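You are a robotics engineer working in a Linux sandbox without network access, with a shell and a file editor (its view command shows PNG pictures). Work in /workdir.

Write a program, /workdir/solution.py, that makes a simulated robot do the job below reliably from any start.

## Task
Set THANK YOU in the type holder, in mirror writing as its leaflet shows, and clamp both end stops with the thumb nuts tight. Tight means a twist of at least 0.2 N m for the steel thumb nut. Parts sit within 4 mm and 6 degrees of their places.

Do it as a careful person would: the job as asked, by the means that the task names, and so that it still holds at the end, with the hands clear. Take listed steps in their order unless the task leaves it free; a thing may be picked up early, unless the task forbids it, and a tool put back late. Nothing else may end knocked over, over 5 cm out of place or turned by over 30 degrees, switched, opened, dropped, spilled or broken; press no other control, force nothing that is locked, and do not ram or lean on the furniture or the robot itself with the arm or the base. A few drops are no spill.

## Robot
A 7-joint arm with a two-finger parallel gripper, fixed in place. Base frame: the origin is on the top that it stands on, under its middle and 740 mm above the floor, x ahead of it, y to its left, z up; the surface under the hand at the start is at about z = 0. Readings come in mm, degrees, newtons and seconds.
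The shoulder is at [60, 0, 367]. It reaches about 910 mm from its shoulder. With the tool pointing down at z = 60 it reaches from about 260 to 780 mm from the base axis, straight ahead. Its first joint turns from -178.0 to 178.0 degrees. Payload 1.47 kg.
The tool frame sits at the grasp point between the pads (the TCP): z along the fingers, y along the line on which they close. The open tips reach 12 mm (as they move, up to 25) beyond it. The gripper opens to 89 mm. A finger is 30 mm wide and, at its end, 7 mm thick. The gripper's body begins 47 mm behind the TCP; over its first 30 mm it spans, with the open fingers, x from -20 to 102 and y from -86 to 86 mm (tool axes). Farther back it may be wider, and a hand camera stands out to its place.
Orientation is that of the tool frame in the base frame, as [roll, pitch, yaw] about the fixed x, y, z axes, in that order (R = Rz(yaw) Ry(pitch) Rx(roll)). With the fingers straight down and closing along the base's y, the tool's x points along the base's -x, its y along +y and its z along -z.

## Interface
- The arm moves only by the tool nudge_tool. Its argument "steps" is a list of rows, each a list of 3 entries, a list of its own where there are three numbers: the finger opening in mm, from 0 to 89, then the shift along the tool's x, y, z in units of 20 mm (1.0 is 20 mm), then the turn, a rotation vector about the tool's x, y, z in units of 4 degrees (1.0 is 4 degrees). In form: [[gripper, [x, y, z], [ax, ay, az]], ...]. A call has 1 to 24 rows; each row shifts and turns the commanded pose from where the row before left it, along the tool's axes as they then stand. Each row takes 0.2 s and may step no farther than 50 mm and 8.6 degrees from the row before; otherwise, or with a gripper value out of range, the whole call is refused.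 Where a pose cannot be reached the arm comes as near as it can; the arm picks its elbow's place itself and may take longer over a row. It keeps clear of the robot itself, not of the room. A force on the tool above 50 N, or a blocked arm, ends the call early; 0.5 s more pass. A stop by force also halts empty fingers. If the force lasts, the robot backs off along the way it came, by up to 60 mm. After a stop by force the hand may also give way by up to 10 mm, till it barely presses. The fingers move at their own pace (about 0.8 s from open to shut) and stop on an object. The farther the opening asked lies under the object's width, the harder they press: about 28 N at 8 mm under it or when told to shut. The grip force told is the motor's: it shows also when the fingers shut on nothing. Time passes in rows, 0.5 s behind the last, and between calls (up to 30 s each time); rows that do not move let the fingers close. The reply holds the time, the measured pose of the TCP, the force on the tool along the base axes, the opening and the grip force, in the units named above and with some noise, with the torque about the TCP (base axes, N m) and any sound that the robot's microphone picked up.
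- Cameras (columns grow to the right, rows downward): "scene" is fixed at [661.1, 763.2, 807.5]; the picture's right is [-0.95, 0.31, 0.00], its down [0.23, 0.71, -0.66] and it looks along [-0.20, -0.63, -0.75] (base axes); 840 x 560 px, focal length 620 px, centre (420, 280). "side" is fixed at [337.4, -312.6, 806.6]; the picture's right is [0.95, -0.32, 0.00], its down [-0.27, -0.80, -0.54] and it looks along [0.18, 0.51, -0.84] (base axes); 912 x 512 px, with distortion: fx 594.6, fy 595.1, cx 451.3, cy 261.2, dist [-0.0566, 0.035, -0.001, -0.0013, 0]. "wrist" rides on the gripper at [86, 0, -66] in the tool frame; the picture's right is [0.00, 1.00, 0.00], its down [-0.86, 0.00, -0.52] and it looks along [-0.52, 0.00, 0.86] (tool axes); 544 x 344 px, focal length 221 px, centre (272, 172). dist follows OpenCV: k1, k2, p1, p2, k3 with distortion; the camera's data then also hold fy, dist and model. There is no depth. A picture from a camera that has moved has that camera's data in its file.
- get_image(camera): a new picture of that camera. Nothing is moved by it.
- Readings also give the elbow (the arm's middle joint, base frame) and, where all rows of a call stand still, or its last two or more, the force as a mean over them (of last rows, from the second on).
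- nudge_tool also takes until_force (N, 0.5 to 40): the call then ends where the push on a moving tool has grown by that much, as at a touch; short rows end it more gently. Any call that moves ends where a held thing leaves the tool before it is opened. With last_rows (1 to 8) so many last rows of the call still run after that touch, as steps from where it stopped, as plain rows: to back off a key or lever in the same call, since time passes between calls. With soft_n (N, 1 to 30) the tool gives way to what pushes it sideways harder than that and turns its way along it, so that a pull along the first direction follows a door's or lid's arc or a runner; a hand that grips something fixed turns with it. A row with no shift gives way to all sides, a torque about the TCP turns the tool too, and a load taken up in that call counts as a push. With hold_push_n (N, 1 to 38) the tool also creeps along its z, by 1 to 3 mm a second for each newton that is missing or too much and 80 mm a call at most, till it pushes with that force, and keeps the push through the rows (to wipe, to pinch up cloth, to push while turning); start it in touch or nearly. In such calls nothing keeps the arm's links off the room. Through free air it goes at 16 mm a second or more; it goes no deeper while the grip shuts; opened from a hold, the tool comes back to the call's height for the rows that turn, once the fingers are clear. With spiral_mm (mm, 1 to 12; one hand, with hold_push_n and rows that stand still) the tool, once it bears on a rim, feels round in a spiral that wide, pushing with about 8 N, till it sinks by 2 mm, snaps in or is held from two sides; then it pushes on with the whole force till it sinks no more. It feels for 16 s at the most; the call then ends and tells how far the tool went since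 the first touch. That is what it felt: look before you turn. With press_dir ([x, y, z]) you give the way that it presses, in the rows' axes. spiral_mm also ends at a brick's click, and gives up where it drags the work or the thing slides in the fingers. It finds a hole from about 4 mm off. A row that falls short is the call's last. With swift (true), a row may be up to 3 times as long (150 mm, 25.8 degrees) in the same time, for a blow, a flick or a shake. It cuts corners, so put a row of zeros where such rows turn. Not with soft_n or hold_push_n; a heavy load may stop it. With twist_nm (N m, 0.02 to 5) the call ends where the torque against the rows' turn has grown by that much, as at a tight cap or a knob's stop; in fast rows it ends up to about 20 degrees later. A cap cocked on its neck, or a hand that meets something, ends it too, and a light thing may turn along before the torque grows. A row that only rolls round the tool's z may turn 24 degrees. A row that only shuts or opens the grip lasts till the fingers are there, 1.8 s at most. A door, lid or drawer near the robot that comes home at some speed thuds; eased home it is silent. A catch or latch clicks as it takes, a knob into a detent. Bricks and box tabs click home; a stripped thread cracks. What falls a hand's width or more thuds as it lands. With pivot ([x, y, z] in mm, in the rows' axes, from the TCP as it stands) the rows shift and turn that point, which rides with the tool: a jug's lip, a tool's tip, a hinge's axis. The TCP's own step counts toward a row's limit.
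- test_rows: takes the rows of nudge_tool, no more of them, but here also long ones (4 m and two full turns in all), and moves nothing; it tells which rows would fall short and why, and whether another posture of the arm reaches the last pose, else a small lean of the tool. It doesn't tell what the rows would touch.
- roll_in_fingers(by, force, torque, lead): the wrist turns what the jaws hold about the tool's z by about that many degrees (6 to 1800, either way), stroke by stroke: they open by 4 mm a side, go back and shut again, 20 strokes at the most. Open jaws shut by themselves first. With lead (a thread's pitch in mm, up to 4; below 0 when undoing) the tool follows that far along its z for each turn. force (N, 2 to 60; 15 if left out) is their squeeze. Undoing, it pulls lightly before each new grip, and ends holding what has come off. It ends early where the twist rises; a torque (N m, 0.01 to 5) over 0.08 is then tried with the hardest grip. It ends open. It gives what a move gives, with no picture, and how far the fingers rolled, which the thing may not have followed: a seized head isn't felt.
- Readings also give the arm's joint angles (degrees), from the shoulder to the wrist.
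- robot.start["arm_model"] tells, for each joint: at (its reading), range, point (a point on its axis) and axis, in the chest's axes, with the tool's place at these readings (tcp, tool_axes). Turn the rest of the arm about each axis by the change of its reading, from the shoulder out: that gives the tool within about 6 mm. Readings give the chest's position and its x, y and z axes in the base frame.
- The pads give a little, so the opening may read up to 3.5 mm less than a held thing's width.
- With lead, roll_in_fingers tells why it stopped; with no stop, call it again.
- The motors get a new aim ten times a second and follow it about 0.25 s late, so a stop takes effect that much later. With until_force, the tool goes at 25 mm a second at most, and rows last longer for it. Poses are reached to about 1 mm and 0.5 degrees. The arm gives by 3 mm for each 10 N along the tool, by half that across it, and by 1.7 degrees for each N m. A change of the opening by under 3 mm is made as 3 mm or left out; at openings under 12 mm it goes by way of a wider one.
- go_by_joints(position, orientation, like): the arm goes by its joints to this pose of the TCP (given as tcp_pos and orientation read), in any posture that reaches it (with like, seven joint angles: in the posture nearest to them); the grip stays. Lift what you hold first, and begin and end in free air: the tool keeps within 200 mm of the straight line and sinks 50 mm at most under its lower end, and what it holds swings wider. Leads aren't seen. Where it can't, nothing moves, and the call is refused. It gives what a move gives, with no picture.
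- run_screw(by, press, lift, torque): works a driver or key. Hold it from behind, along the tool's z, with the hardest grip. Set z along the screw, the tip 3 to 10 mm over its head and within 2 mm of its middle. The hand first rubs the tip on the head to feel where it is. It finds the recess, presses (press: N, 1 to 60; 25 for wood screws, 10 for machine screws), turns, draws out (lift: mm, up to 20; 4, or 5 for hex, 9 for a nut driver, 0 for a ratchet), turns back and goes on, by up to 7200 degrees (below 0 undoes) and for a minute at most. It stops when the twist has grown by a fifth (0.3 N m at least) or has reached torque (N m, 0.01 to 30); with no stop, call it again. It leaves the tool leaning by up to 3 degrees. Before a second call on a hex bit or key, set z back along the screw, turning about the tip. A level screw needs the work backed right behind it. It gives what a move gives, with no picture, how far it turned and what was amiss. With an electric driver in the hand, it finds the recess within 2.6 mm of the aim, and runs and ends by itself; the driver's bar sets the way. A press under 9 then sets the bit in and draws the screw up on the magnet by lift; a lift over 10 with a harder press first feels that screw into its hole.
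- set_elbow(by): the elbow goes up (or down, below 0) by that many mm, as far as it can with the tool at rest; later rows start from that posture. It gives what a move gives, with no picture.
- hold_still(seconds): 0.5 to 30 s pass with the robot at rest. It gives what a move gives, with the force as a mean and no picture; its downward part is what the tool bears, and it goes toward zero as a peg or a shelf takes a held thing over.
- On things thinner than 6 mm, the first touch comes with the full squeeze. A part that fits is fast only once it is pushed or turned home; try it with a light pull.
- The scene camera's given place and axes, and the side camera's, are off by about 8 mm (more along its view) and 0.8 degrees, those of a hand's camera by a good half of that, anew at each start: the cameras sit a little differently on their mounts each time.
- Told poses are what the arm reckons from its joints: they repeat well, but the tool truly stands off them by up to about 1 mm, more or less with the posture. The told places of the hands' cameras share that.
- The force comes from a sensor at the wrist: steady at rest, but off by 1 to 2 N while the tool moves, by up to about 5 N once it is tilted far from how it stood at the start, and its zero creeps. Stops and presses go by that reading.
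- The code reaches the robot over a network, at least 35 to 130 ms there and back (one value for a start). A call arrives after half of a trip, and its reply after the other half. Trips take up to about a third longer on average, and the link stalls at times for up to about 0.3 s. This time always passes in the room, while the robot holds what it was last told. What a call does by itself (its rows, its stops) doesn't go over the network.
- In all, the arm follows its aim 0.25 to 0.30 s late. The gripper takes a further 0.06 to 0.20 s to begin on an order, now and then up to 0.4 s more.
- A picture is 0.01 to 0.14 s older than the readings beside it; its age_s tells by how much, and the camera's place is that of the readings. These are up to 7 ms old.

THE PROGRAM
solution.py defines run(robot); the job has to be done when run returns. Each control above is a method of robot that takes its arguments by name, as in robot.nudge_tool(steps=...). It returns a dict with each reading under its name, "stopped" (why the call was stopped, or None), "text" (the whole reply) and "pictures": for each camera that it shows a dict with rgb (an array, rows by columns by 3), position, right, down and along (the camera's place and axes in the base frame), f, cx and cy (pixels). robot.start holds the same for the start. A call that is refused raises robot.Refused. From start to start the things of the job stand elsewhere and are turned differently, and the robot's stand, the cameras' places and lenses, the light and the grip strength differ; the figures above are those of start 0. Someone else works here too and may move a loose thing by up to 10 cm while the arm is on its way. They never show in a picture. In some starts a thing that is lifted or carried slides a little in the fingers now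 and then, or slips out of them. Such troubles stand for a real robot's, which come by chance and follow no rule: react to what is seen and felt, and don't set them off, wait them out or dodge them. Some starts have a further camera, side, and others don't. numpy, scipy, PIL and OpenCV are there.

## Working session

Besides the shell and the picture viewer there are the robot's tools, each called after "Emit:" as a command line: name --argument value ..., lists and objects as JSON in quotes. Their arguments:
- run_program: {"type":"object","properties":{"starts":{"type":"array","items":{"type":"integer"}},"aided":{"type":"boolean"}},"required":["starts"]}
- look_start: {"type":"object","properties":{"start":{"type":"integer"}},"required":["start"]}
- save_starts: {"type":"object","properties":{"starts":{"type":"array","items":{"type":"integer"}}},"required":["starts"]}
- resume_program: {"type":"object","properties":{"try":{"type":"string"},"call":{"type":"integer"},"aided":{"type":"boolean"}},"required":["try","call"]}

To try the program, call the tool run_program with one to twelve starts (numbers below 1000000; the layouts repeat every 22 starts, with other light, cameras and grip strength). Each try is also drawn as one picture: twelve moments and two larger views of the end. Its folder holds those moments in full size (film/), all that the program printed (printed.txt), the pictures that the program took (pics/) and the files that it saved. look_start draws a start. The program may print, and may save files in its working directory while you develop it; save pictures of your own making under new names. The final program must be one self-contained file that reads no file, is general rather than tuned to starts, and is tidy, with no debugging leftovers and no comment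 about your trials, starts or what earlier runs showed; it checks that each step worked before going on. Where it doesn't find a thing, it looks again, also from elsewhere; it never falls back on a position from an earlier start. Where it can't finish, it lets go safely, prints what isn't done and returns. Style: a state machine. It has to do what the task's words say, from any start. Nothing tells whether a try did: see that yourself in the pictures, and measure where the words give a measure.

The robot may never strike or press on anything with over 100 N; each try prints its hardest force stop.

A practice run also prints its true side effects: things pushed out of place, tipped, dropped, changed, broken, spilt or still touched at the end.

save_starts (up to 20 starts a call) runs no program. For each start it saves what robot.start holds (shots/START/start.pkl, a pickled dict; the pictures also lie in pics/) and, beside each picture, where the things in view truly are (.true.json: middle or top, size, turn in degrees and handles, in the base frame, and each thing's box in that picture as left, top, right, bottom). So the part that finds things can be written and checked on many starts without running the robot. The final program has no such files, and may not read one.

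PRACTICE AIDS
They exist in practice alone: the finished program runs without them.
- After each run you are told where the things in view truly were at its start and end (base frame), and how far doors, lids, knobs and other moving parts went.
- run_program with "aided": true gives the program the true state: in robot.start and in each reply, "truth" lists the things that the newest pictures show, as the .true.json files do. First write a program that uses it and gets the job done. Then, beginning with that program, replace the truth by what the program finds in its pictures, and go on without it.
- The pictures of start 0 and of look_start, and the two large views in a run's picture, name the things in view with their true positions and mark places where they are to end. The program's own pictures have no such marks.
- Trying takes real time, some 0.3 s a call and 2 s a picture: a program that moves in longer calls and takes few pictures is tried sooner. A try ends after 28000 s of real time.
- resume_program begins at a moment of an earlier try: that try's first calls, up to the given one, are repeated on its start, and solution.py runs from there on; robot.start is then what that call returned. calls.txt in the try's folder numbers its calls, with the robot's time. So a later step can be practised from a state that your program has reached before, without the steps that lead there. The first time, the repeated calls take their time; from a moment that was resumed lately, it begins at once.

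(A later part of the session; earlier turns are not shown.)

```bash
cd /workdir/dev; cat src/10*.py src/20*.py src/30*.py src/40*.py src/45*.py
```

```text
"""Sets THANK YOU in the type holder and clamps the end stops. Units: mm, degrees, N."""
import collections
import contextlib
import functools
import itertools

import cv2
import numpy as np
from scipy.ndimage import gaussian_filter1d
from scipy.optimize import least_squares
from scipy.spatial.transform import Rotation

# ---------------------------------------------------------------- poses

X, Y, Z = np.eye(3)
norm = np.linalg.norm


def shift(*xyz):
    pose = np.eye(4)
    pose[:3, 3] = np.hstack(xyz)
    return pose


def turn(axis, degrees):
    x, y, z = axis
    cross = np.array([[0, -z, y], [z, 0, -x], [-y, x, 0]])
    angle = np.radians(degrees)
    pose = np.eye(4)
    pose[:3, :3] += np.sin(angle) * cross + (1 - np.cos(angle)) * cross @ cross
    return pose


def flat(x, y, yaw=0.0, z=0.0):
    return shift(x, y, z) @ turn(Z, yaw)


def backed_off(pose, by):
    return pose @ shift(0, 0, -by)


def lifted(pose, by):
    return shift(0, 0, by) @ pose


def inverse(pose):
    back = np.eye(4)
    back[:3, :3] = pose[:3, :3].T
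    back[:3, 3] = -pose[:3, 3] @ pose[:3, :3]
    return back


def apply(pose, points):
    return np.asarray(points, float) @ pose[:3, :3].T + pose[:3, 3]


def yaw_of(pose):
    return np.degrees(np.arctan2(pose[1, 0], pose[0, 0]))


def wrap(degrees, period=360):
    return (degrees + period / 2) % period - period / 2


def gap(a, b):
    """Level distance between two poses."""
    return norm(a[:2, 3] - b[:2, 3])


def turn_between(a, b):
    """Rotation vector from pose a to pose b, in degrees about a's axes."""
    return Rotation.from_matrix(a[:3, :3].T @ b[:3, :3]).as_rotvec(degrees=True)


def straight(a, b, step):
    """Poses along the straight way from a to b, at most `step` and 6 degrees apart."""
    way, twist = b[:3, 3] - a[:3, 3], turn_between(a, b)
    count = int(max(1, np.ceil(norm(way) / step), np.ceil(norm(twist) / 6)))
    angle = norm(twist)
    axis = twist / angle if angle else Z
    return [shift(share * way) @ a @ turn(axis, share * angle) for share in np.arange(1, count) / count] + [b]


def hand_down(heading, tilt=0.0):
    """Fingers down, camera side towards `heading`, fingers swung to that side by `tilt`."""
    return turn(Z, heading) @ turn(X, 180) @ turn(Y, tilt)


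def grid(xs, ys, zs):
    return np.array(list(itertools.product(xs, ys, zs)), float)


@functools.lru_cache(maxsize=None)
def circles(radius, *heights):
    return np.vstack([apply(turn(Z, angle), grid((radius,), (0,), heights)) for angle in range(0, 360, 15)])


# ---------------------------------------------------------------- the things of the job

# A part's frame lies in its middle: x along the channel, y towards the top of the letter, z up.
LETTER_WIDTHS = dict(T=16, H=16, A=18, N=16, K=18, Y=17, O=18, U=16, E=16, R=17, V=18)
TYPE_HEIGHT = 23
SIZES = {name: (width, 21, TYPE_HEIGHT) for name, width in LETTER_WIDTHS.items()}
SIZES.update(space=(14, 21, 19), stop=(52, 21, 15), nut=(26, 26, 13))
PARTS, BRASS = tuple(SIZES), (*LETTER_WIDTHS, "space")
EITHER_WAY_UP = ("space", "stop")
STOP_HOLE, HOLE_RADIUS, RELIEF = 12, 3.6, 1.5
COLLAR_RADIUS, COLLAR_HEIGHT = 7, 3  # under the nut's knurled disc

# Outlines of the raised letters as seen on the types, in tenths of a mm. E, R and V are not used.
GLYPHS = dict(
    T="-70,82 70,82 70,52 18,52 18,-82 -18,-82 -18,52 -70,52",
    H="-71,82 -34,82 -34,19 34,19 34,82 71,82 71,-82 34,-82 34,-13 -34,-13 -34,-82 -71,-82",
    A="-80,-82 -21,82 21,82 80,-82 43,-82 30,-42 -30,-42 -43,-82 | -21,-12 0,52 21,-12",
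    N="-71,-82 -71,82 -36,82 -36,-42 28,82 71,82 71,-82 36,-82 36,40 -27,-82",
    K="76,82 39,82 39,12 -30,82 -70,82 -5,12 -78,-82 -36,-82 22,-10 39,-24 39,-82 76,-82",
    Y="-76,82 -38,82 0,16 38,82 76,82 19,-14 19,-82 -19,-82 -19,-14",
    O="0,83 30,78 55,64 74,38 81,0 74,-38 55,-64 30,-78 0,-83 -30,-78 -55,-64 -74,-38 -81,0 -74,38 -55,64 -30,78"
      " | 0,54 24,48 39,30 45,0 39,-30 24,-48 0,-54 -24,-48 -39,-30 -45,0 -39,30 -24,48",
    U="-71,82 -35,82 -35,-26 -25,-46 0,-54 25,-46 35,-26 35,82 71,82 71,-28 61,-57 38,-76 0,-83 -38,-76 -61,-57"
      " -71,-28",
    E="-68,-82 -68,-52 31,-52 31,-14 -56,-14 -56,16 31,16 31,52 -63,52 -63,82 68,82 68,-82",
    R="75,82 -25,82 -54,70 -68,42 -66,15 -54,-2 -35,-13 -77,-82 -37,-82 0,-19 38,-19 38,-82 75,-82"
      " | 38,54 38,8 -14,9 -31,22 -31,40 -16,53",
    V="-79,82 -42,82 0,-49 42,82 79,82 18,-82 -18,-82")

# The holder's frame lies on the table under its middle, with x along the channel.
HOLDER_SIZE, HOLDER_BEVEL = (265, 68, 12), 0.45
CHANNEL_FLOOR, STUD_X = 20, 114.7
SIZES.update(lid=(200, 130, 25), lettering=(170, 36, 25))  # the stamped proof that lies beside the leaflet
SIZES.update(base=HOLDER_SIZE, floor=(150.6, 22, 8), wall=(150.6, 5.8, 15), rail=(265, 4, 4), stud=(6, 6, 25))
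HOLDER_PIECES = [("base", shift(0, 0, 6)), ("floor", shift(0, 0, 16))] + [
    (name, turn(Z, end) @ shift(middle)) for end in (0, 180)
    for name, middle in (("wall", (0, 13.9, 19.5)), ("rail", (0, 13, 14)), ("stud", (STUD_X, 0, 24.5)))]


def jobs():
    """(part, its place in the holder's frame), in the leaflet's order. The line runs right to left."""
    line = ["T", "H", "A", "N", "K", "space", "Y", "O", "U"]
    play = 0.2
    edge = (sum(SIZES[name][0] + play for name in line) - play) / 2
    for name in line:
        width, _, height = SIZES[name]
        yield name, shift(edge - width / 2, 0, CHANNEL_FLOOR + height / 2)
        edge -= width + play
    for end in (0, 180):
        yield "stop", turn(Z, end) @ shift(STUD_X - STOP_HOLE, 0, HOLDER_SIZE[2] + SIZES["stop"][2] / 2)
    for end in (0, 180):
        yield "nut", turn(Z, end) @ shift(STUD_X, 0, HOLDER_SIZE[2] + SIZES["stop"][2] + SIZES["nut"][2] / 2)


@functools.lru_cache(maxsize=None)
def body(name, count=2):
    """Points throughout a part, so many along each side."""
    points = grid(*[np.linspace(-side / 2, side / 2, count) for side in SIZES[name]])
    if name == "nut":
        rim = [apply(turn(Z, angle), points[:count] * (1, 0, 1)) for angle in range(0, 360, 30)]
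        points = np.vstack([points * (0.6, 0.6, 1), *rim])
    return points


def uprightness(name, pose):
    return abs(pose[2, 2]) if name in EITHER_WAY_UP else pose[2, 2]


def turns_to_right(name, pose):
    """How many quarter turns it takes to stand a part upright."""
    return round(np.degrees(np.arccos(np.clip(uprightness(name, pose), -1, 1))) / 90)


class Thing:
    """A loose thing; its name is None until it has been seen from close by."""

    def __init__(self, name, pose):
        self.name = name
        self.pose = pose @ turn(X, 180 * (name in EITHER_WAY_UP and pose[2, 2] < 0))
        self.looks = 0

    def standing(self):
        """True if it stands on the table the right way up."""
        return uprightness(self.name, self.pose) > 0.999 and abs(self.pose[2, 3] - SIZES[self.name][2] / 2) < 1


# ---------------------------------------------------------------- arm and room

SHOULDER = np.array([60.0, 0.0])
JOINT_RESERVE = (5, 5, 5, 2.5, 5, 5, 10)
UNFOLDED = (-8, 0, 122, 0, 55)  # joints 2 to 6 of a posture that is far from all limits


def block(pose, size, margin):
    """An obstacle: a box about `pose`, grown by `margin`."""
    return inverse(pose), np.array(size, float) / 2, margin


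PLATE_POINTS = grid(np.linspace(-140, 135, 15), np.linspace(-135, 215, 15), (70, 100))
FOOT_POINTS = circles(114, 0, 10)
PLATE = block(shift(PLATE_POINTS.mean(0)), np.ptp(PLATE_POINTS, axis=0), 4)
CORNER = block(shift(135, 215, 85), (0, 0, 30), 12)
POLE = block(shift(-100, 170, 550), (0, 0, 900), 42)
COLUMN = block(shift(60, 0, 230), (0, 0, 260), 72)
TABLE = block(shift(0, 0, -500), (4000, 4000, 1000), 1.5)
STAND = [PLATE, CORNER, POLE, COLUMN, TABLE]
MAP_CELL, MAP_CELLS = 10, 240


def map_cells(points):
    return tuple(np.clip(np.rint(points[:, :2] / MAP_CELL).astype(int) + MAP_CELLS // 2, 0, MAP_CELLS - 1).T)


def clear_of(points, blocks, radius=0.0):
    """True if balls of `radius` about the points stay out of all blocks."""
    frames, halves, margins = (np.array(column) for column in zip(*blocks))
    middle = points.mean(0)
    away = norm(np.maximum(abs(frames[:, :3, :3] @ middle + frames[:, :3, 3]) - halves, 0), axis=1)
    near = np.nonzero(away < norm(points - middle, axis=1).max() + margins + radius)[0]
    for i in near[np.argsort(away[near])]:
        outside = np.maximum(abs(apply(frames[i], points)) - halves[i], 0)
        if (outside ** 2).sum(1).min() < (margins[i] + radius) ** 2:
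            return False
    return True


def in_sight(eye, point, margin=0.0):
    """True if the robot's plate doesn't hide the point."""
    return clear_of(np.linspace(eye, point, 25), [PLATE], margin)


class Obstacles:
    """Blocks, and a map of the heights of whatever else stands about."""

    def __init__(self, blocks, heights):
        self.blocks, self.heights = blocks, heights

    def clear(self, points, radius=0.0, stand=STAND):
        heights = self.heights[map_cells(points)]
        return (not ((heights > 0) & (points[:, 2] - radius < heights)).any()
                and clear_of(points, stand + self.blocks, radius))

    def hand_clear(self, pose, opening, radius=0.0):
        return self.clear(apply(pose, hand_points(round(opening))), radius)

    def arm_clear(self, links, off_stand=True):
        return self.clear(links, 48, [PLATE, POLE, TABLE] if off_stand else [TABLE])


def finger_reach(opening):
    """How far the finger tips stand beyond the TCP."""
    return np.interp(opening, (0, 12, 24, 37, 55, 70, 89), (24.5, 25.5, 25.6, 24.6, 22.1, 18.9, 12.5))


def hand_pieces(opening):
    """The hand as convex clouds of points in the tool frame; the first six are the fingers."""
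    tip, pad, knuckle = finger_reach(opening), opening / 2, 58 + opening / 3
    across = np.linspace(-15, 15, 5)
    ends, roots, links = [], [], []
    for side in (np.array([1, 1, 1]), np.array([1, -1, 1])):
        ends.append(grid(across, (pad, pad + 7), np.linspace(tip, tip - 17, 3)) * side)
        roots.append(grid(across, (pad, pad + 14), np.linspace(tip - 19, tip - 40, 3)) * side)
        spine = [(pad + 16, tip - 33), (pad + 4, tip - 45), (pad / 2 + 31, -20), (pad / 3 + 46, -30),
                 (knuckle - 2, -40), (knuckle, -50), (knuckle, -70), (10, -60)]
        links.append(np.array([(x, y, z) for x in (-8, 8) for y, z in spine]) * side)
    body = np.vstack([grid((-half, 0, half), (-50, -25, 0, 25, 50), (z,))
                      for half, z in ((21, -47), (26, -70), (31, -100), (38, -140), (38, -200))])
    box = grid((-58, -33), (-17, 0, 17), (-85, -108, -130))
    camera = np.vstack([grid((72, 87, 103), (-16, 0, 16), (-61, -80, -100)), grid((55,), (0,), (-115,))])
    return ends + roots + links + [body, box, camera]


@functools.lru_cache(maxsize=None)
def hand_points(opening):
    return np.vstack(hand_pieces(opening))


class Kinematics:
    def __init__(self, start):
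        model, chest = start["arm_model"], np.array(start["chest position"])
        self.at = np.array(model["at"])
        self.low, self.high = np.array(model["range"]).T + np.outer((1, -1), JOINT_RESERVE)
        self.points = np.array(model["point"]) + chest
        self.axes = np.array(model["axis"]) / norm(model["axis"], axis=1, keepdims=True)
        self.tool = shift(np.array(model["tcp"]) + chest)
        self.tool[:3, :3] = np.array(model["tool_axes"]).T

    def forward(self, joints):
        """The tool's pose, and a point on and the direction of each joint's axis."""
        pose, points, axes = np.eye(4), [], []
        for point, axis, angle in zip(self.points, self.axes, joints - self.at):
            points.append(apply(pose, point))
            axes.append(pose[:3, :3] @ axis)
            step = turn(axis, angle)
            step[:3, 3] = point - step[:3, :3] @ point
            pose = pose @ step
        return pose @ self.tool, np.array(points), np.array(axes)

    def solve(self, goal, near=None, swivel=0):
        """Joint angles for a tool pose, near the given ones or with the elbow up and swivelled so far; else None."""
        wrist = apply(goal, -250 * Z)
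        if norm(wrist - self.points[1]) > 740:
            return None
        joints = near
        if near is None:
            bearing = np.degrees(np.arctan2(wrist[1], wrist[0] - SHOULDER[0]))
            joints = np.array([bearing - swivel, 20, swivel, 115, 0, 45, wrap(bearing - yaw_of(goal))])
        freedom = np.array([1, 1, 0.3, 1, 1, 1, 1])
        for _ in range(40):
            pose, points, axes = self.forward(joints)
            twist = pose[:3, :3] @ np.radians(turn_between(pose, goal))
            error = np.r_[goal[:3, 3] - pose[:3, 3], 200 * twist]
            if norm(error) < 0.5:
                joints = np.r_[joints[:6], wrap(joints[6])]
                return joints if (joints > self.low).all() and (joints < self.high).all() else None
            jacobian = np.vstack([np.cross(axes, pose[:3, 3] - points).T, 200 * axes.T]) * freedom
            step = freedom * (jacobian.T @ np.linalg.solve(jacobian @ jacobian.T + 60 * np.eye(6), error))
            joints = joints + np.degrees(step) * min(1, 0.4 / abs(step).max())
        return None

    def links(self, joints):
        """Points along the forearm and the wrist."""
        pose, points, _ = self.forward(joints)
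        return np.vstack([np.linspace(points[3], points[5], 5), apply(pose, [-220 * Z, -280 * Z])])


# ---------------------------------------------------------------- pictures

TABLE_COLOUR = np.array([115.0, 140.0, 122.0])


def balanced(rgb):
    """The picture with its colours scaled so that the green table always looks the same."""
    rgb = rgb.astype(np.float32)
    pixels = cv2.blur(rgb, (5, 5))[::3, ::3].reshape(-1, 3)
    red, green, blue = pixels.T
    table = pixels[(red < 0.91 * green) & (blue < green) & (blue > 0.7 * green) & (green > 50)]
    if len(table) < 100:
        return rgb
    colour = np.median(table / table[:, 1:2], axis=0) * np.median(table[:, 1])
    return rgb * (TABLE_COLOUR / colour).astype(np.float32)


class View:
    """A picture, its camera, and what kind of surface each pixel shows."""

    def __init__(self, picture, mount=np.zeros(6), hand=None, opening=None):
        self.hand, self.opening = hand, opening
        left, _, right = np.linalg.svd(np.array([picture["right"], picture["down"], picture["along"]]).T)
        self.told = shift(picture["position"])
        self.told[:3, :3] = left @ right
        self.focal, self.middle = picture["f"], np.array([picture["cx"], picture["cy"]]) - 0.5
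        self.remount(mount)
        self.rgb = balanced(picture["rgb"])
        red, green, blue = cv2.GaussianBlur(self.rgb, (0, 0), 1.0).transpose(2, 0, 1)
        self.brass = (blue < 0.68 * red - 4) & (red > 0.85 * green)
        darkest = np.clip(0.7 * cv2.medianBlur(green.clip(0, 255).astype(np.uint8), 61), 26, 48)
        self.table = (red < 0.9 * green) & (blue < 0.97 * green) & (blue > 0.7 * green) & (green > darkest)
        self.black = (green < 62) & ~self.brass & ~self.table
        self.dark = (green < 90) & ~self.brass & ~self.table
        self.grey = ~(self.brass | self.table | self.black) & (red > 0.93 * green)
        self.usable = np.ones(red.shape, bool)

    def remount(self, mount):
        """Corrects the told camera pose by a shift and a rotation vector in its own axes."""
        correction = shift(mount[:3])
        correction[:3, :3] = Rotation.from_rotvec(mount[3:], degrees=True).as_matrix()
        self.pose = self.told @ correction
        self.place = self.pose[:3, 3]

    def project(self, points):
        local = (np.asarray(points, float) - self.place) @ self.pose[:3, :3]
        return local[..., :2] / np.maximum(local[..., 2:], 1) * self.focal + self.middle

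    def point_at(self, pixel, height):
        ray = self.pose[:3, :3] @ np.r_[(np.asarray(pixel) - self.middle) / self.focal, 1]
        return self.place + ray * (height - self.place[2]) / min(ray[2], -0.01)

    def sample(self, layer, points):
        """A layer's values at world points; 0 outside the picture and behind the hand."""
        column, row = np.moveaxis(np.rint(self.project(points)).astype(int), -1, 0)
        inside = (column >= 0) & (column < layer.shape[1]) & (row >= 0) & (row < layer.shape[0])
        row, column = row * inside, column * inside
        return layer[row, column] * (inside & self.usable[row, column])

    def mask(self, points, grow=0):
        """The pixels within the outline of a convex cloud of points."""
        image = np.zeros(self.usable.shape, np.uint8)
        ahead = points[(points - self.place) @ self.pose[:3, 2] > 1]
        if len(ahead):
            hull = cv2.convexHull(np.rint(self.project(ahead)).clip(-9000, 9000).astype(np.int32))
            cv2.fillConvexPoly(image, hull, 1)
            if grow:
                cv2.polylines(image, [hull], True, int(grow > 0), 2 * abs(grow))
        return image > 0

    def covered(self, solids, grow):
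        """The pixels that show any of these (name, pose)."""
        pixels = np.zeros_like(self.usable)
        for name, pose in solids:
            pixels |= self.mask(apply(pose, body(name, 3 if name in PARTS else 6)), grow)
        return pixels


def best_poses(score, guesses, count, steps):
    """Refines the best few (x, y, yaw) guesses; gives the best pose and its score."""
    scores = np.concatenate([score(chunk) for chunk in np.array_split(guesses, len(guesses) // 4000 + 1)])
    found = guesses[np.argsort(-scores)[:count]]
    around = grid(*[(0, -1, 1)] * 3)
    for scale in (1, 1, 0.5, 0.5, 0.5, 0.25, 0.25, 0.25, 0.12, 0.12):
        tries = found[:, None] + around * steps * scale
        scores = score(tries.reshape(-1, 3)).reshape(len(found), -1)
        found = tries[np.arange(len(found)), scores.argmax(1)]
    return flat(*found[scores.max(1).argmax()]), scores.max()


def placed(guesses, points):
    """Model points in the world, for each (x, y, yaw) guess."""
    x, y, yaw = guesses.T[:, :, None]
    cos, sin = np.cos(np.radians(yaw)), np.sin(np.radians(yaw))
    a, b, c = points.T
    return np.stack(np.broadcast_arrays(x + cos * a - sin * b, y + sin * a + cos * b, c), -1)


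def shape_score(views, kind, inside, outside):
    """Scores guesses of a thing: `inside` points on this kind of surface and `outside` points on bare table."""
    def score(guesses):
        inner, outer = placed(guesses, inside), placed(guesses, outside)
        filled = sum(v.sample(getattr(v, kind), inner).mean(1) - v.sample(v.table, inner).mean(1) for v in views)
        bare = sum(v.sample(v.table, outer).mean(1) for v in views)
        seen = sum(v.sample(v.usable, outer).mean(1) for v in views)
        return np.maximum(filled, 0) * bare ** 2 / np.maximum(seen, 1) ** 3
    return score


# The leaflet's frame lies in the middle of its lower edge, with x towards its back.
LEAFLET_SIZE = (297, 420)
LEAFLET_FACE = turn(Y, -63)


def find_leaflet(views, near=None):
    length, width = LEAFLET_SIZE
    sides = np.array([-1, 1]) * width / 2
    inside = apply(LEAFLET_FACE, grid((6, 20, 70, 150, length - 15), np.linspace(*sides * 0.96, 7), (0,)))
    outside = np.vstack([grid((-6, -20, -45), np.linspace(*sides * 1.15, 9), (0,)),
                         grid((3, 12), np.r_[sides * 1.08, sides * 1.2], (0,))])
    if near is None:
        guesses = grid(np.arange(-300, 900, 25), np.arange(-800, 800, 25), np.arange(-180, 180, 8))
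        away = guesses[:, :2] - SHOULDER
        facing = abs(wrap(guesses[:, 2] - np.degrees(np.arctan2(away[:, 1], away[:, 0])))) < 80
        guesses = guesses[facing & (norm(away, axis=1) > 280) & (norm(away, axis=1) < 850)]
    else:
        guesses = np.r_[near[:2, 3], yaw_of(near)] + grid((-20, 0, 20), (-20, 0, 20), (-3, 0, 3))
    return best_poses(shape_score(views, "grey", inside, outside), guesses, 30, (12, 12, 4))


def find_lid(views, near=None):
    """The pose of the black proof lid; None if the pictures don't show it."""
    length, width, height = SIZES["lid"]

    def rim(outs, levels):
        along = np.linspace(-0.95, 0.95, 9)
        unit = np.vstack([grid(along, (-1, 1), levels), grid((-1, 1), along, levels)])
        return np.vstack([unit * (length / 2 + out, width / 2 + out, 1) for out in outs])

    if near is None:
        spots = grid(np.arange(-300, 900, 15), np.arange(-800, 800, 15), (height,))
        dark = sum(view.sample(view.dark, spots) * 1.0 - view.sample(view.table, spots) for view in views) > 0
        spots = spots[dark & (norm(spots[:, :2] - SHOULDER, axis=1) > 380)]
        guesses = np.vstack([spots * (1, 1, 0) + yaw * Z for yaw in range(0, 180, 10)] + [np.zeros(3)])
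        rough = shape_score(views, "dark", rim((-10,), (height,)), rim((30,), (0,)))
        near, score = best_poses(rough, guesses, 12, (8, 8, 4))
        dbg('  lid', near, score)  #D
        if score < 0.3:
            return None
    score = shape_score(views, "dark", rim((-0.5, -1.5, -3, -6), (0, height)), rim((0.5, 1.5, 3, 6), (0, height)))
    guesses = np.r_[near[:2, 3], yaw_of(near)] + grid((-8, 0, 8), (-8, 0, 8), (-4, 0, 4))
    return lifted(best_poses(score, guesses, 4, (3, 3, 1.5))[0], height / 2)


def find_holder(views, leaflet=None, near=None, reach=16):
    """The holder's pose to a few mm, and how well it matches (1 at best)."""
    length, width, top = HOLDER_SIZE
    inside = grid(np.linspace(-1, 1, 9) * (length / 2 - 6), np.array([-1, 0, 1]) * (width / 2 - 6), (top,))
    outside = np.vstack([grid(np.linspace(-1, 1, 7) * length / 2, (-width / 2 - 12, width / 2 + 12), (6,)),
                         grid((-length / 2 - 12, length / 2 + 12), np.linspace(-1, 1, 5) * width / 2, (6,))])
    if near is None:
        spots = grid(np.arange(-200, 850, 12), np.arange(-750, 750, 12), (top,))
        spots = spots[sum(view.sample(view.grey, spots) for view in views) > 0]
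        back, aside, _ = apply(inverse(leaflet), spots).T
        spots = spots[(norm(spots[:, :2] - SHOULDER, axis=1) < 750) & (back < np.where(abs(aside) < 280, -10, 170))]
        guesses = np.vstack([spots * (1, 1, 0) + yaw * Z for yaw in range(0, 180, 9)])
    else:
        steps = np.arange(-reach, reach + 1, 8)
        guesses = np.r_[near[:2, 3], yaw_of(near)] + grid(steps, steps, steps[::2] / 3)
    return best_poses(shape_score(views, "grey", inside, outside), guesses, 12, (6, 6, 3))


def find_rim(view, pose, points, tangents, reach, layer, inner, plain):
    """(points, pixels, normals) of a thing's rim: where `layer` falls off `inner` pixels among `plain` ones."""
    pixels = view.project(apply(pose, points))
    tangents = view.project(apply(pose, points + tangents)) - pixels
    tangents /= norm(tangents, axis=1, keepdims=True) + 1e-9
    normals = tangents[:, ::-1] * (-1, 1)
    blur = 0.8 + reach / 6
    offsets = np.arange(-reach - 2 * blur, reach + 2 * blur, 0.5)
    taps = (pixels[:, None, None] + normals[:, None, None] * offsets[:, None, None]
            + tangents[:, None, None] * np.arange(-2, 3)[:, None]).astype(np.float32)

    def profile(image):
        maps = taps.reshape(len(points), -1, 2)
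        return cv2.remap(image.astype(np.float32), maps, None, cv2.INTER_LINEAR).reshape(taps.shape[:3]).mean(2)

    fall = -gaussian_filter1d(profile(layer), 2 * blur, axis=1, order=1, mode="nearest") * 5 * blur
    peak = np.where(abs(offsets) <= reach, fall, -np.inf).argmax(1)
    before, at, after = (fall[np.arange(len(points)), peak + i] for i in (-1, 0, 1))
    found = offsets[peak] + 0.25 * (before - after) / np.minimum(before - 2 * at + after, -1e-6)
    good = (at > 5) & (at >= before) & (at >= after) & (profile(plain).min(1) > 0.99) & (profile(inner)[:, 0] > 0.5)
    return points[good], (pixels + normals * found[:, None])[good], normals[good]


def holder_rim(view, holder, reach):
    """The rim of the holder's base."""
    length, width, top = HOLDER_SIZE
    beside_rails = np.r_[np.linspace(-31, -21, 6), np.linspace(21, 31, 6)]
    lengthwise = np.linspace(-1, 1, 53) * (length / 2 - 4)
    points, tangents = [], []
    for yaw, out, along in zip((0, 90, 180, 270), (length, width) * 2, (beside_rails, lengthwise) * 2):
        points.append(apply(turn(Z, yaw), grid((out / 2 - HOLDER_BEVEL,), along, (top,))))
        tangents.append(np.tile(apply(turn(Z, yaw), Y), (len(along), 1)))
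    paleness = view.rgb[..., 0] - view.rgb[..., 1] * TABLE_COLOUR[0] / TABLE_COLOUR[1]
    return find_rim(view, holder, np.vstack(points), np.vstack(tangents), reach,
                    paleness, view.grey, view.usable & ~view.brass)


def finger_rim(view, reach):
    """The tips and the backs of the fingers, on the side that faces the camera."""
    tip, pad = finger_reach(view.opening), view.opening / 2
    points = [(13.8, side * (pad + out), tip - back) for side in (-1, 1)
              for out, back in ((4, 0), (5.2, 0), (7.8, 5), (7.8, 13))]
    tangents = [tangent for side in (-1, 1) for tangent in (-Y, -Y, side * Z, side * Z)]
    return find_rim(view, view.hand, np.array(points), np.array(tangents), reach,
                    -view.rgb[..., 1], view.black, ~view.brass)


def rim_errors(view, pose, rim):
    points, pixels, normals = rim
    return ((view.project(apply(pose, points)) - pixels) * normals).sum(1)


def fit_holder(views, holder, reaches=(8, 3)):
    """Refines the holder's pose along what the pictures show of it; None if it isn't there."""
    def errors(values):
        pose = holder @ flat(*values[:3])
        return np.concatenate([rim_errors(view, pose, rim) + values[3] for view, rim in rims.items()]
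                              + [values * (0.1, 0.1, 0.1, 2)])

    values = np.zeros(4)
    for reach in reaches:
        rims = {view: holder_rim(view, holder @ flat(*values[:3]), reach) for view in views}
        if any(sum((side * points[:, 1] > 0).sum() for points, _, _ in rims.values()) < 8 for side in (1, -1)):
            return None
        values = least_squares(errors, values, loss="soft_l1", f_scale=0.4).x
    return holder @ flat(*values[:3]) if np.median(abs(errors(values))) < 0.8 and abs(values[3]) < 2 else None


def calibrate(views, overviews, holder):
    """The wrist camera's true mount and the holder's pose, from it and the fingers; also the error in pixels."""
    rims, fingers = {view: holder_rim(view, find_holder([view], near=holder)[0], 16) for view in views}, {}

    def errors(values):
        for view in views + overviews:
            view.remount(values[:6])
        pose = holder @ flat(*values[6:9])
        return np.concatenate([rim_errors(view, pose, rim) + values[9] for view, rim in rims.items()]
                              + [2 * rim_errors(view, view.hand, rim) for view, rim in fingers.items()]
                              + [values * (0.02, 0.02, 0.02, 0.3, 0.3, 0.3, 0, 0, 0, 1)])

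    values = np.zeros(10)
    for reach, more in ((8, []), (5, []), (5, overviews), (3, overviews), (3, overviews), (3, overviews)):
        values = least_squares(errors, values, loss="soft_l1", f_scale=0.4).x
        errors(values)
        rims = {view: holder_rim(view, holder @ flat(*values[6:9]), reach) for view in views + more}
        fingers = {view: finger_rim(view, reach + 2) for view in more and views + more}
    values = least_squares(errors, values, loss="soft_l1", f_scale=0.4).x
    fewest = min(len(rims[view][0]) for view in views)
    error = np.percentile(abs(errors(values)), 75) if fewest > 25 else np.inf
    return values[:6], holder @ flat(*values[6:9]), error
```

```bash
cd /workdir/dev; cat src/60*.py src/65*.py
```

```text
# ---------------------------------------------------------------- moving

class Stuck(Exception):
    """The job cannot go on."""


class Slipped(Exception):
    """What the fingers held is gone."""


class Arm:
    """The robot's controls, and the search for clear ways."""

    CAMERA = np.array([86.0, 0.0, -66.0])

    def __init__(self, robot):
        self.robot = robot
        self.kinematics = Kinematics(robot.start)
        self.mount = np.zeros(6)
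        self.load = None
        self.read(robot.start)
        self.opening = min(self.width, 89)
        self.aim = self.pose

    def read(self, reply):
        self.pose = shift(reply["tcp_pos"])
        self.pose[:3, :3] = Rotation.from_euler("xyz", reply["orientation"], degrees=True).as_matrix()
        self.joints = np.array(reply["joint angles"])
        self.width = reply["gripper_width"]
        self.twist = reply["ft_torque"][2]
        self.force = np.array(reply["wrist_force"])  #D
        self.stopped = reply["stopped"] or ("out of reach" if "out of reach" in reply["text"] else None)
        if self.stopped:
            self.aim = self.pose
        if self.load is not None and (self.width < 8 or "left the tool" in (self.stopped or "")):
            self.load, self.aim = None, self.pose
            raise Slipped

    def rows(self, rows, **options):
        self.read(self.robot.nudge_tool(steps=rows, **options))

    def grip(self, opening):
        self.opening = opening
        self.rows([[opening, [0, 0, 0], [0, 0, 0]]])

    def rows_along(self, poses):
        """The rows that lead from the commanded pose through these poses."""
        return [[self.opening, ((inverse(a) @ b)[:3, 3] / 20).tolist(), (turn_between(a, b) / 4).tolist()]
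                for a, b in zip([self.aim, *poses], poses)]

    def can_follow(self, poses):
        some = poses[::-1][::len(poses) // 24 + 1][::-1]
        return "fall short" not in self.robot.test_rows(steps=self.rows_along(some))["text"]

    def follow(self, poses, **options):
        """Moves through poses that lie close together; False if it was stopped."""
        rows = self.rows_along(poses)
        for first in range(0, len(rows), 24):
            self.rows(rows[first:first + 24], **options)
            if self.stopped:
                return False
        self.aim = poses[-1]
        return True

    def can_slide(self, goal):
        return self.can_follow(straight(self.aim, goal, 10))

    def slide(self, goal, step=20.0, **options):
        """Moves straight to a pose; False if it was stopped."""
        return self.follow(straight(self.aim, goal, step), **options)

    def roll(self, degrees, step=24, sink=0.0, **options):
        """Turns the hand about its own axis, sinking so many mm a row; False if it was stopped."""
        count = int(np.ceil(abs(degrees) / step))
        if count:
            self.rows([[self.opening, [0, 0, sink / 20], [0, 0, degrees / count / 4]]] * count, **options)
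            self.aim = self.pose
        return not (count and self.stopped)

    def feel_in(self):
        """Lets what bears on a rim feel its way round until it sinks in."""
        self.rows([[self.opening, [0, 0, 0], [0, 0, 0]]] * 4, hold_push_n=6, spiral_mm=3)
        self.aim = self.pose

    def look(self):
        view = View(self.robot.get_image(camera="wrist")["pictures"]["wrist"], self.mount, self.pose, self.width)
        view.usable &= ~view.mask(PLATE_POINTS, 3)
        for piece in hand_pieces(self.width)[:6]:
            view.usable &= ~view.mask(apply(self.pose, piece), 5 if self.mount.any() else 18)
        return view

    def posture(self, poses, obstacles, opening, swivel=0):
        """Joint angles for the first of these poses, if all of them can be reached and are clear."""
        if not all(obstacles.hand_clear(pose, opening) for pose in poses):
            return None
        found = [None]
        for pose in poses:
            joints = self.kinematics.solve(pose, found[-1], swivel)
            if joints is None or not obstacles.arm_clear(self.kinematics.links(joints)):
                return None
            found.append(joints)
        return found[1] if np.ptp(found[1:], axis=0).max() < 45 else None

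    def reachable(self, poses, obstacles):
        """(pose, joints) for those of these poses that can be reached and are clear."""
        postures = ((pose, self.posture([pose], obstacles, self.width)) for pose in poses)
        return (entry for entry in postures if entry[1] is not None)

    def effort(self, joints):
        """How long the way to this posture is."""
        return norm((joints - self.joints) * (1.5, 1.5, 1, 1, 0.7, 0.7, 0.45))

    def leg(self, start, end, obstacles):
        """Stops along a straight way in joint space, or None if that way isn't clear."""
        count = int(norm((end - start) * (3, 3, 3, 2, 1, 1, 0.7)) / 9) + 2
        # An arm that is close to its stand already must be able to get away from it.
        track, off_stand = [], obstacles.arm_clear(self.kinematics.links(start))
        for i, joints in enumerate(np.linspace(start, end, count + 1)[1:-1]):
            pose, links = self.kinematics.forward(joints)[0], self.kinematics.links(joints)
            slack, off_stand = min(8, i, count - 2 - i), off_stand or obstacles.arm_clear(links)
            if not (obstacles.hand_clear(pose, self.width, slack) and obstacles.arm_clear(links, off_stand)
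                    and (self.load is None or obstacles.clear(apply(pose, self.load), slack))):
                return None
            track.append(pose[:3, 3])
        ends = [self.kinematics.forward(joints)[0][:3, 3] for joints in (start, end)]
        middle = track[len(track) // 2]
        if norm(middle - np.mean(ends, axis=0)) < 130 and middle[2] > min(ends[0][2], ends[1][2]) - 30:
            return [end]
        half = (start + end) / 2
        first, second = self.leg(start, half, obstacles), self.leg(half, end, obstacles)
        return first and second and first + second

    def raised(self, joints, height, obstacles):
        """A posture about above the given one that a clear leg leads to."""
        pose = self.kinematics.forward(joints)[0]
        if pose[2, 3] >= height:
            return joints
        outward = np.r_[pose[:2, 3] - SHOULDER, 0] / norm(pose[:2, 3] - SHOULDER)
        for out in (0, -40, 40, -90, 90, -160):
            above = self.kinematics.solve(shift(out * outward + (height - pose[2, 3]) * Z) @ pose, joints)
            if above is not None and abs(above[6] - joints[6]) < 90 and self.leg(joints, above, obstacles):
                return above
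        return None

    def route(self, joints, height, unfolded, obstacles):
        """Stops along a clear way at this height at least, if need be by way of an unfolded arm."""
        vias = [self.raised(self.joints, height, obstacles), self.raised(joints, height, obstacles)]
        if vias[0] is None or vias[1] is None:
            return None
        if unfolded:
            vias[1:1] = [np.r_[via[0], UNFOLDED, via[6]] for via in vias]
        stops = [self.joints, *vias, joints]
        legs = [self.leg(a, b, obstacles) for a, b in zip(stops, stops[1:]) if a is not b]
        return sum(legs, []) if all(legs) else None

    def swing(self, pose, joints):
        """Goes along one leg; where the robot finds no way by its joints, the leg is spelled out in rows."""
        angles = Rotation.from_matrix(pose[:3, :3]).as_euler("xyz", degrees=True)
        try:
            self.read(self.robot.go_by_joints(position=pose[:3, 3].tolist(), orientation=angles.tolist(),
                                              like=joints.tolist()))
        except self.robot.Refused:
            count = int(abs(joints - self.joints) @ (3, 3, 3, 2, 1, 1, 1) / 6) + 2
            track = [self.kinematics.forward(step)[0] for step in np.linspace(self.joints, joints, count)[1:-1]]
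            dbg('! rows', self.joints.round(), joints.round(), count)  #D
            if not self.can_follow(track + [pose]):
                raise
            return self.follow(track + [pose])
        self.aim = self.pose.copy()
        if not self.stopped:
            self.aim[:3, 3] = pose[:3, 3]
        return not self.stopped

    def travel(self, goal, joints, obstacles):
        """Goes to a pose in the given posture by the lowest clear way; False if it didn't get there."""
        for unfolded in (False, True):
            routes = (self.route(joints, height, unfolded, obstacles) for height in (0, 115, 150, 220, 320)[unfolded:])
            stops = next(filter(None, routes), None)
            if stops:
                poses = [self.kinematics.forward(stop)[0] for stop in stops[:-1]] + [goal]
                with contextlib.suppress(self.robot.Refused):
                    return all(map(self.swing, poses, stops))
        return False

    def viewpoints(self, target, distance, slant, obstacles, headings):
        """Clear poses that show a point in the upper middle of the picture, about `slant` off plumb; best first."""
        found = []
        for heading, tilt in itertools.product(headings, (0, 18, -12, -24, 35, 55) + (-36,) * (slant > 30)):
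            axes = hand_down(heading, tilt)
            ray = apply(axes @ turn(Y, -18), Z)
            camera = target - distance * ray
            if not in_sight(camera, target, 16):
                continue
            pose = shift(camera - apply(axes, self.CAMERA)) @ axes
            joints = self.posture([pose], obstacles, self.width) if obstacles.hand_clear(pose, self.width, 8) else None
            if joints is not None:
                found.append((self.effort(joints) + 4 * abs(18 - tilt - slant), pose, joints))
        return [entry[1:] for entry in sorted(found, key=lambda entry: entry[0])]


# ---------------------------------------------------------------- what is known of the table

GOOD_FIT = dict.fromkeys(GLYPHS, 0.42) | dict(space=0.36, stop=0.6, nut=0.6)
FAIR_FIT = 0.75


class Room:
    def __init__(self):
        self.leaflet = None
        self.holder = None
        self.lid = None
        self.things = []
        self.built = []
        self.heights = np.zeros((MAP_CELLS, MAP_CELLS), np.float32)
        self.bounds = np.full(MAP_CELLS ** 2, 280, np.float32)

    def todo(self):
        return list(jobs())[len(self.built):]

    def missing(self):
        """The names of the parts that are still needed and aren't listed."""
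        needed = collections.Counter(name for name, _ in self.todo())
        return list(needed - collections.Counter(thing.name for thing in self.things))

    def elsewhere(self, pose):
        """The names of the brass parts, each the only one of its kind, that are known to be well away from a pose."""
        away = [thing.name for thing in self.things if gap(thing.pose, pose) > 45]
        return set(BRASS).intersection(away + [name for name, _ in self.built])

    def strike(self, thing):
        self.things = [other for other in self.things if other is not thing]

    def enter(self, name, pose):
        """Lists a part, in place of what was thought to be there and of where it was thought to be."""
        self.things = [thing for thing in self.things if gap(thing.pose, pose) > (13 if thing.name else 25)
                       and not (thing.name == name and name in BRASS)] + [Thing(name, pose)]

    def fixed(self):
        """(name, pose) of the holder's pieces and of what has been set in it."""
        return [] if self.holder is None else [(name, self.holder @ at) for name, at in HOLDER_PIECES + self.built]

    def lids(self, name="lid"):
        return [] if self.lid is None else [(name, self.lid)]

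    def loose(self):
        return [(thing.name, thing.pose) for thing in self.things if thing.name] + self.lids()

    def solids(self, but=None):
        """(name, pose) of all that is known in detail, except for the part that stands at the pose `but`."""
        return [(name, pose) for name, pose in self.fixed() + self.loose()
                if but is None or name not in PARTS or norm((pose - but)[:3, 3]) > 6]

    def over_holder(self, pose, margin=0):
        return (abs((inverse(self.holder) @ pose)[:2, 3]) < np.array(HOLDER_SIZE[:2]) / 2 + margin).all()

    def obstacles(self, solids=None):
        """What the hand must not touch; of the known solids all, or those given."""
        length, width = LEAFLET_SIZE
        blocks = [block(self.leaflet @ LEAFLET_FACE @ shift(length / 2, 0, -15), (length, width, 30), 10),
                  block(self.leaflet @ shift(700, 0, 500), (1000, 4000, 2000), 5)]
        blocks += [block(flat(*thing.pose[:2, 3]), (0, 0, 10), 20) for thing in self.things if thing.name is None]
        blocks += [block(pose, SIZES[name], 2) for name, pose in (self.solids() if solids is None else solids)]
        return Obstacles(blocks, self.heights)

    def map_clutter(self, views):
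        """Bounds the height of all large things without a model: there is nothing where bare table shows through."""
        axis = (np.arange(MAP_CELLS) - MAP_CELLS // 2) * MAP_CELL
        cells = grid(axis, axis, (0,))
        for level in (200, 150, 110, 80, 55, 30, 0):
            through = sum(view.sample(view.table, cells + level * Z) for view in views) > 0
            self.bounds[through] = np.minimum(self.bounds[through], level)
        known = [(self.holder, (170, 70)), (self.leaflet @ shift(50, 0, 0), (100, 240)), (shift(0, 40, 0), (190, 225))]
        for pose, half in known + [(pose, (140, 105)) for _, pose in self.lids()]:
            self.bounds[(abs(apply(inverse(pose), cells)[:, :2]) < half).all(1)] = 0
        self.heights = cv2.morphologyEx(self.bounds.reshape(MAP_CELLS, -1), cv2.MORPH_OPEN, np.ones((7, 7)))

    def measure(self, view, name, pose):
        """The misfit and the pose of a part that should stand about at `pose`."""
        pixels = view.mask(apply(pose, body(name)), 5)
        if (pixels & view.usable).sum() < 200:
            return np.inf, pose
        return settle([Patch(view, pixels, self.solids(but=pose))], name, pose)

    def shows(self, views, name, place):
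        """True if one of the pictures shows the part in this place in the holder."""
        return any(likeness(view, name, self.holder @ place) > (0.68 if name in GLYPHS else 0.5) for view in views)

    def offset_of(self, views, name, place):
        """How far along the channel from its place a part stands, in steps of 5 mm; None if it isn't seen there."""
        offsets = (0,) if name in ("stop", "nut") else sorted(range(-25, 26, 5), key=abs)
        return next((x for x in offsets if self.shows(views, name, place @ shift(x, 0, 0))), None)

    def forget_gone(self, view):
        """Strikes off the things in whose place the picture shows bare table."""
        probes = grid((-3, 3), (-3, 3), (0, 5))
        self.things = [thing for thing in self.things if not view.sample(view.table, thing.pose[:3, 3] + probes).all()]

    def notice(self, view):
        """Brings the list of upright loose things up to date with a picture."""
        self.forget_gone(view)
        holder = view.covered(self.fixed() + self.lids(), 3)
        for blob, spot in blobs(view, ~view.table & ~holder):
            halo = grown(blob, 2)
            if (norm(spot[:2] - SHOULDER) > 900 or self.heights[map_cells(spot[None])] > 0
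                    or (halo & ~view.usable).any() or halo[[0, -1]].any() or halo[:, [0, -1]].any()):
                continue
            there = [thing for thing in self.things if view.sample(halo, thing.pose[:3, 3])]
            distance = norm(spot - view.place)
            plain = distance < 250 and view.place[2] > 0.62 * distance
            if plain and not any(thing.name for thing in there) and self.read(view, blob, there):
                continue
            if not there and (view.brass[blob].mean() > 0.5 or not (halo & holder).any()):
                self.things.append(Thing(None, shift(spot)))

    def read(self, view, blob, there):
        """Lists the part that a blob shows, in place of what was thought to be there; False if it isn't plain."""
        readings = recognise(Patch(view, grown(blob, 4), self.solids()))
        score, pose, name = readings[0]
        rival = min(entry[0] for entry in readings if entry[2] != name)
        dbg('    read', name, pose, score, rival)  #D
        if score > GOOD_FIT[name] or rival < 1.15 * score or name in self.elsewhere(pose):
            return False
        self.things = [thing for thing in self.things if thing not in there]
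        self.enter(name, pose)
        return True

    def strays(self, view, name):
        """The pixels of lumps in the part's colour that nothing known accounts for."""
        solids, (length, width) = self.solids(), LEAFLET_SIZE
        parts = view.covered([solid for solid in solids if solid[0] in PARTS], 3)
        line = view.covered([solid for solid in solids if solid[0] in BRASS], -2)
        holder, lid = view.covered(self.fixed(), 2), view.covered(self.lids(), 3)
        face = grid(np.linspace(0, length, 12), np.linspace(-width / 2, width / 2, 12), (0,))
        hidden = parts | view.mask(apply(self.leaflet @ LEAFLET_FACE, face), 4) | view.mask(FOOT_POINTS, 4)
        if name in BRASS:
            odd = grown(view.brass, 2) & ~view.table & ~hidden & ~view.covered(self.lids("lettering"), 0)
        elif name == "stop":
            odd = np.where(holder, view.black, view.dark) & ~grown(view.brass, 4) & (line | ~hidden & ~lid)
        else:
            odd = np.where(lid | line, view.grey & ~view.dark, ~view.table & ~view.brass & ~hidden & ~holder)
        ground = np.pad((view.table | holder | parts | lid) & view.usable, 6)
        found = np.zeros_like(odd)
        for blob, _ in blobs(view, odd):
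            if ground[grown(np.pad(blob, 6), 6) & ~grown(np.pad(blob, 6), 2)].mean() > 0.45:
                found |= blob
        return found

    def find_strays(self, views, name, near, reach, berth=0):
        """Points within reach, and so many map cells off all clutter, at which a stray part shows; the surest first."""
        across = np.arange(-reach, reach, 2 + reach / 100)
        points = grid(across + near[0], across + near[1], (7, 12, 18, 25, 32, 40, 50))
        points = points[~grown(self.heights > 0, berth)[map_cells(points)]
                        & (apply(inverse(self.leaflet), points)[:, 0] < 200)]
        votes, found = np.zeros(len(points)), []
        for view in views:
            blur = 6 * view.focal / view.place[2]
            votes += view.sample(cv2.GaussianBlur(self.strays(view, name).astype(np.float32), (0, 0), blur), points)
        while len(found) < 3 and (votes > 0.55).any():
            found.append(points[votes.argmax()])
            dbg('  stray', found[-1], votes.max())  #D
            votes[norm(points - found[-1], axis=1) < 55] = 0
        return found

    def patches_round(self, views, name, spot):
        """The pieces of these pictures in which a part near this point would show."""
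        ball = spot + (norm(SIZES[name]) / 2 + 4) * Rotation.create_group("I").apply((0.36, 0.48, 0.8))
        masks = [(view, view.mask(ball)) for view in views]
        return [Patch(view, mask, self.solids()) for view, mask in masks if (mask & view.usable).sum() > 300]

    def neighbours(self, thing):
        """The known parts close to one, the nearest first."""
        others = [other for other in self.things if other.name and 0 < gap(other.pose, thing.pose) < 70]
        return sorted(others, key=lambda other: gap(other.pose, thing.pose))

    def remeasure(self, views, thing):
        """Finds a part anew if the pictures don't show it as it is listed."""
        if np.median([self.measure(view, thing.name, thing.pose)[0] for view in views]) > GOOD_FIT[thing.name]:
            self.strike(thing)
            name, pose = self.examine(views, thing.name, thing.pose[:3, 3])
            dbg('! remeasured', thing.name, thing.pose, name, pose)  #D
            self.things.append(Thing(name, pose) if name == thing.name else thing)

    def examine(self, views, name, spot):
        """The name and the pose of the part that lies near a point, any way up: the one sought, or one much like it."""
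        for _ in range(2):
            patches = self.patches_round(views, name, spot)
            if not patches:
                return None, None
            score, pose = locate(patches, name, spot)
            dbg('! examined', name, pose, pose[2, :3], score, len(views))  #D
            spot, off_centre = pose[:3, 3], norm(pose[:3, 3] - spot)
            if off_centre < 10:
                break
        if name in BRASS:
            foot = apply(pose, body(name))[:, 2].min()
            letters = sorted(set(GLYPHS) - self.elsewhere(pose))
            others = sorted(set(self.missing()).intersection(BRASS) - {name})
            rivals = upright_types(patches, letters, np.r_[spot[:2], foot * (foot > 6) + TYPE_HEIGHT / 2])
            rivals += [(*locate(patches, other, spot), other) for other in others]
            rival = min(rivals, key=lambda entry: entry[0], default=(np.inf,))
            if rival[0] < 0.85 * score:
                dbg('! rather', rival[2], rival[1], rival[0])  #D
                score, pose, name = rival
        propped = not clear_of(apply(pose, body(name, 5)), [block(at, SIZES[other], 6) for other, at in self.solids()])
        plausible = propped or np.allclose(pose, lying(name, pose), atol=0.1)
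        by_clutter = grown(self.heights > 0, 4)[map_cells(pose[None, :3, 3])].any()
        return (name, pose) if plausible and score < (GOOD_FIT[name] if by_clutter else FAIR_FIT) else (None, None)
```

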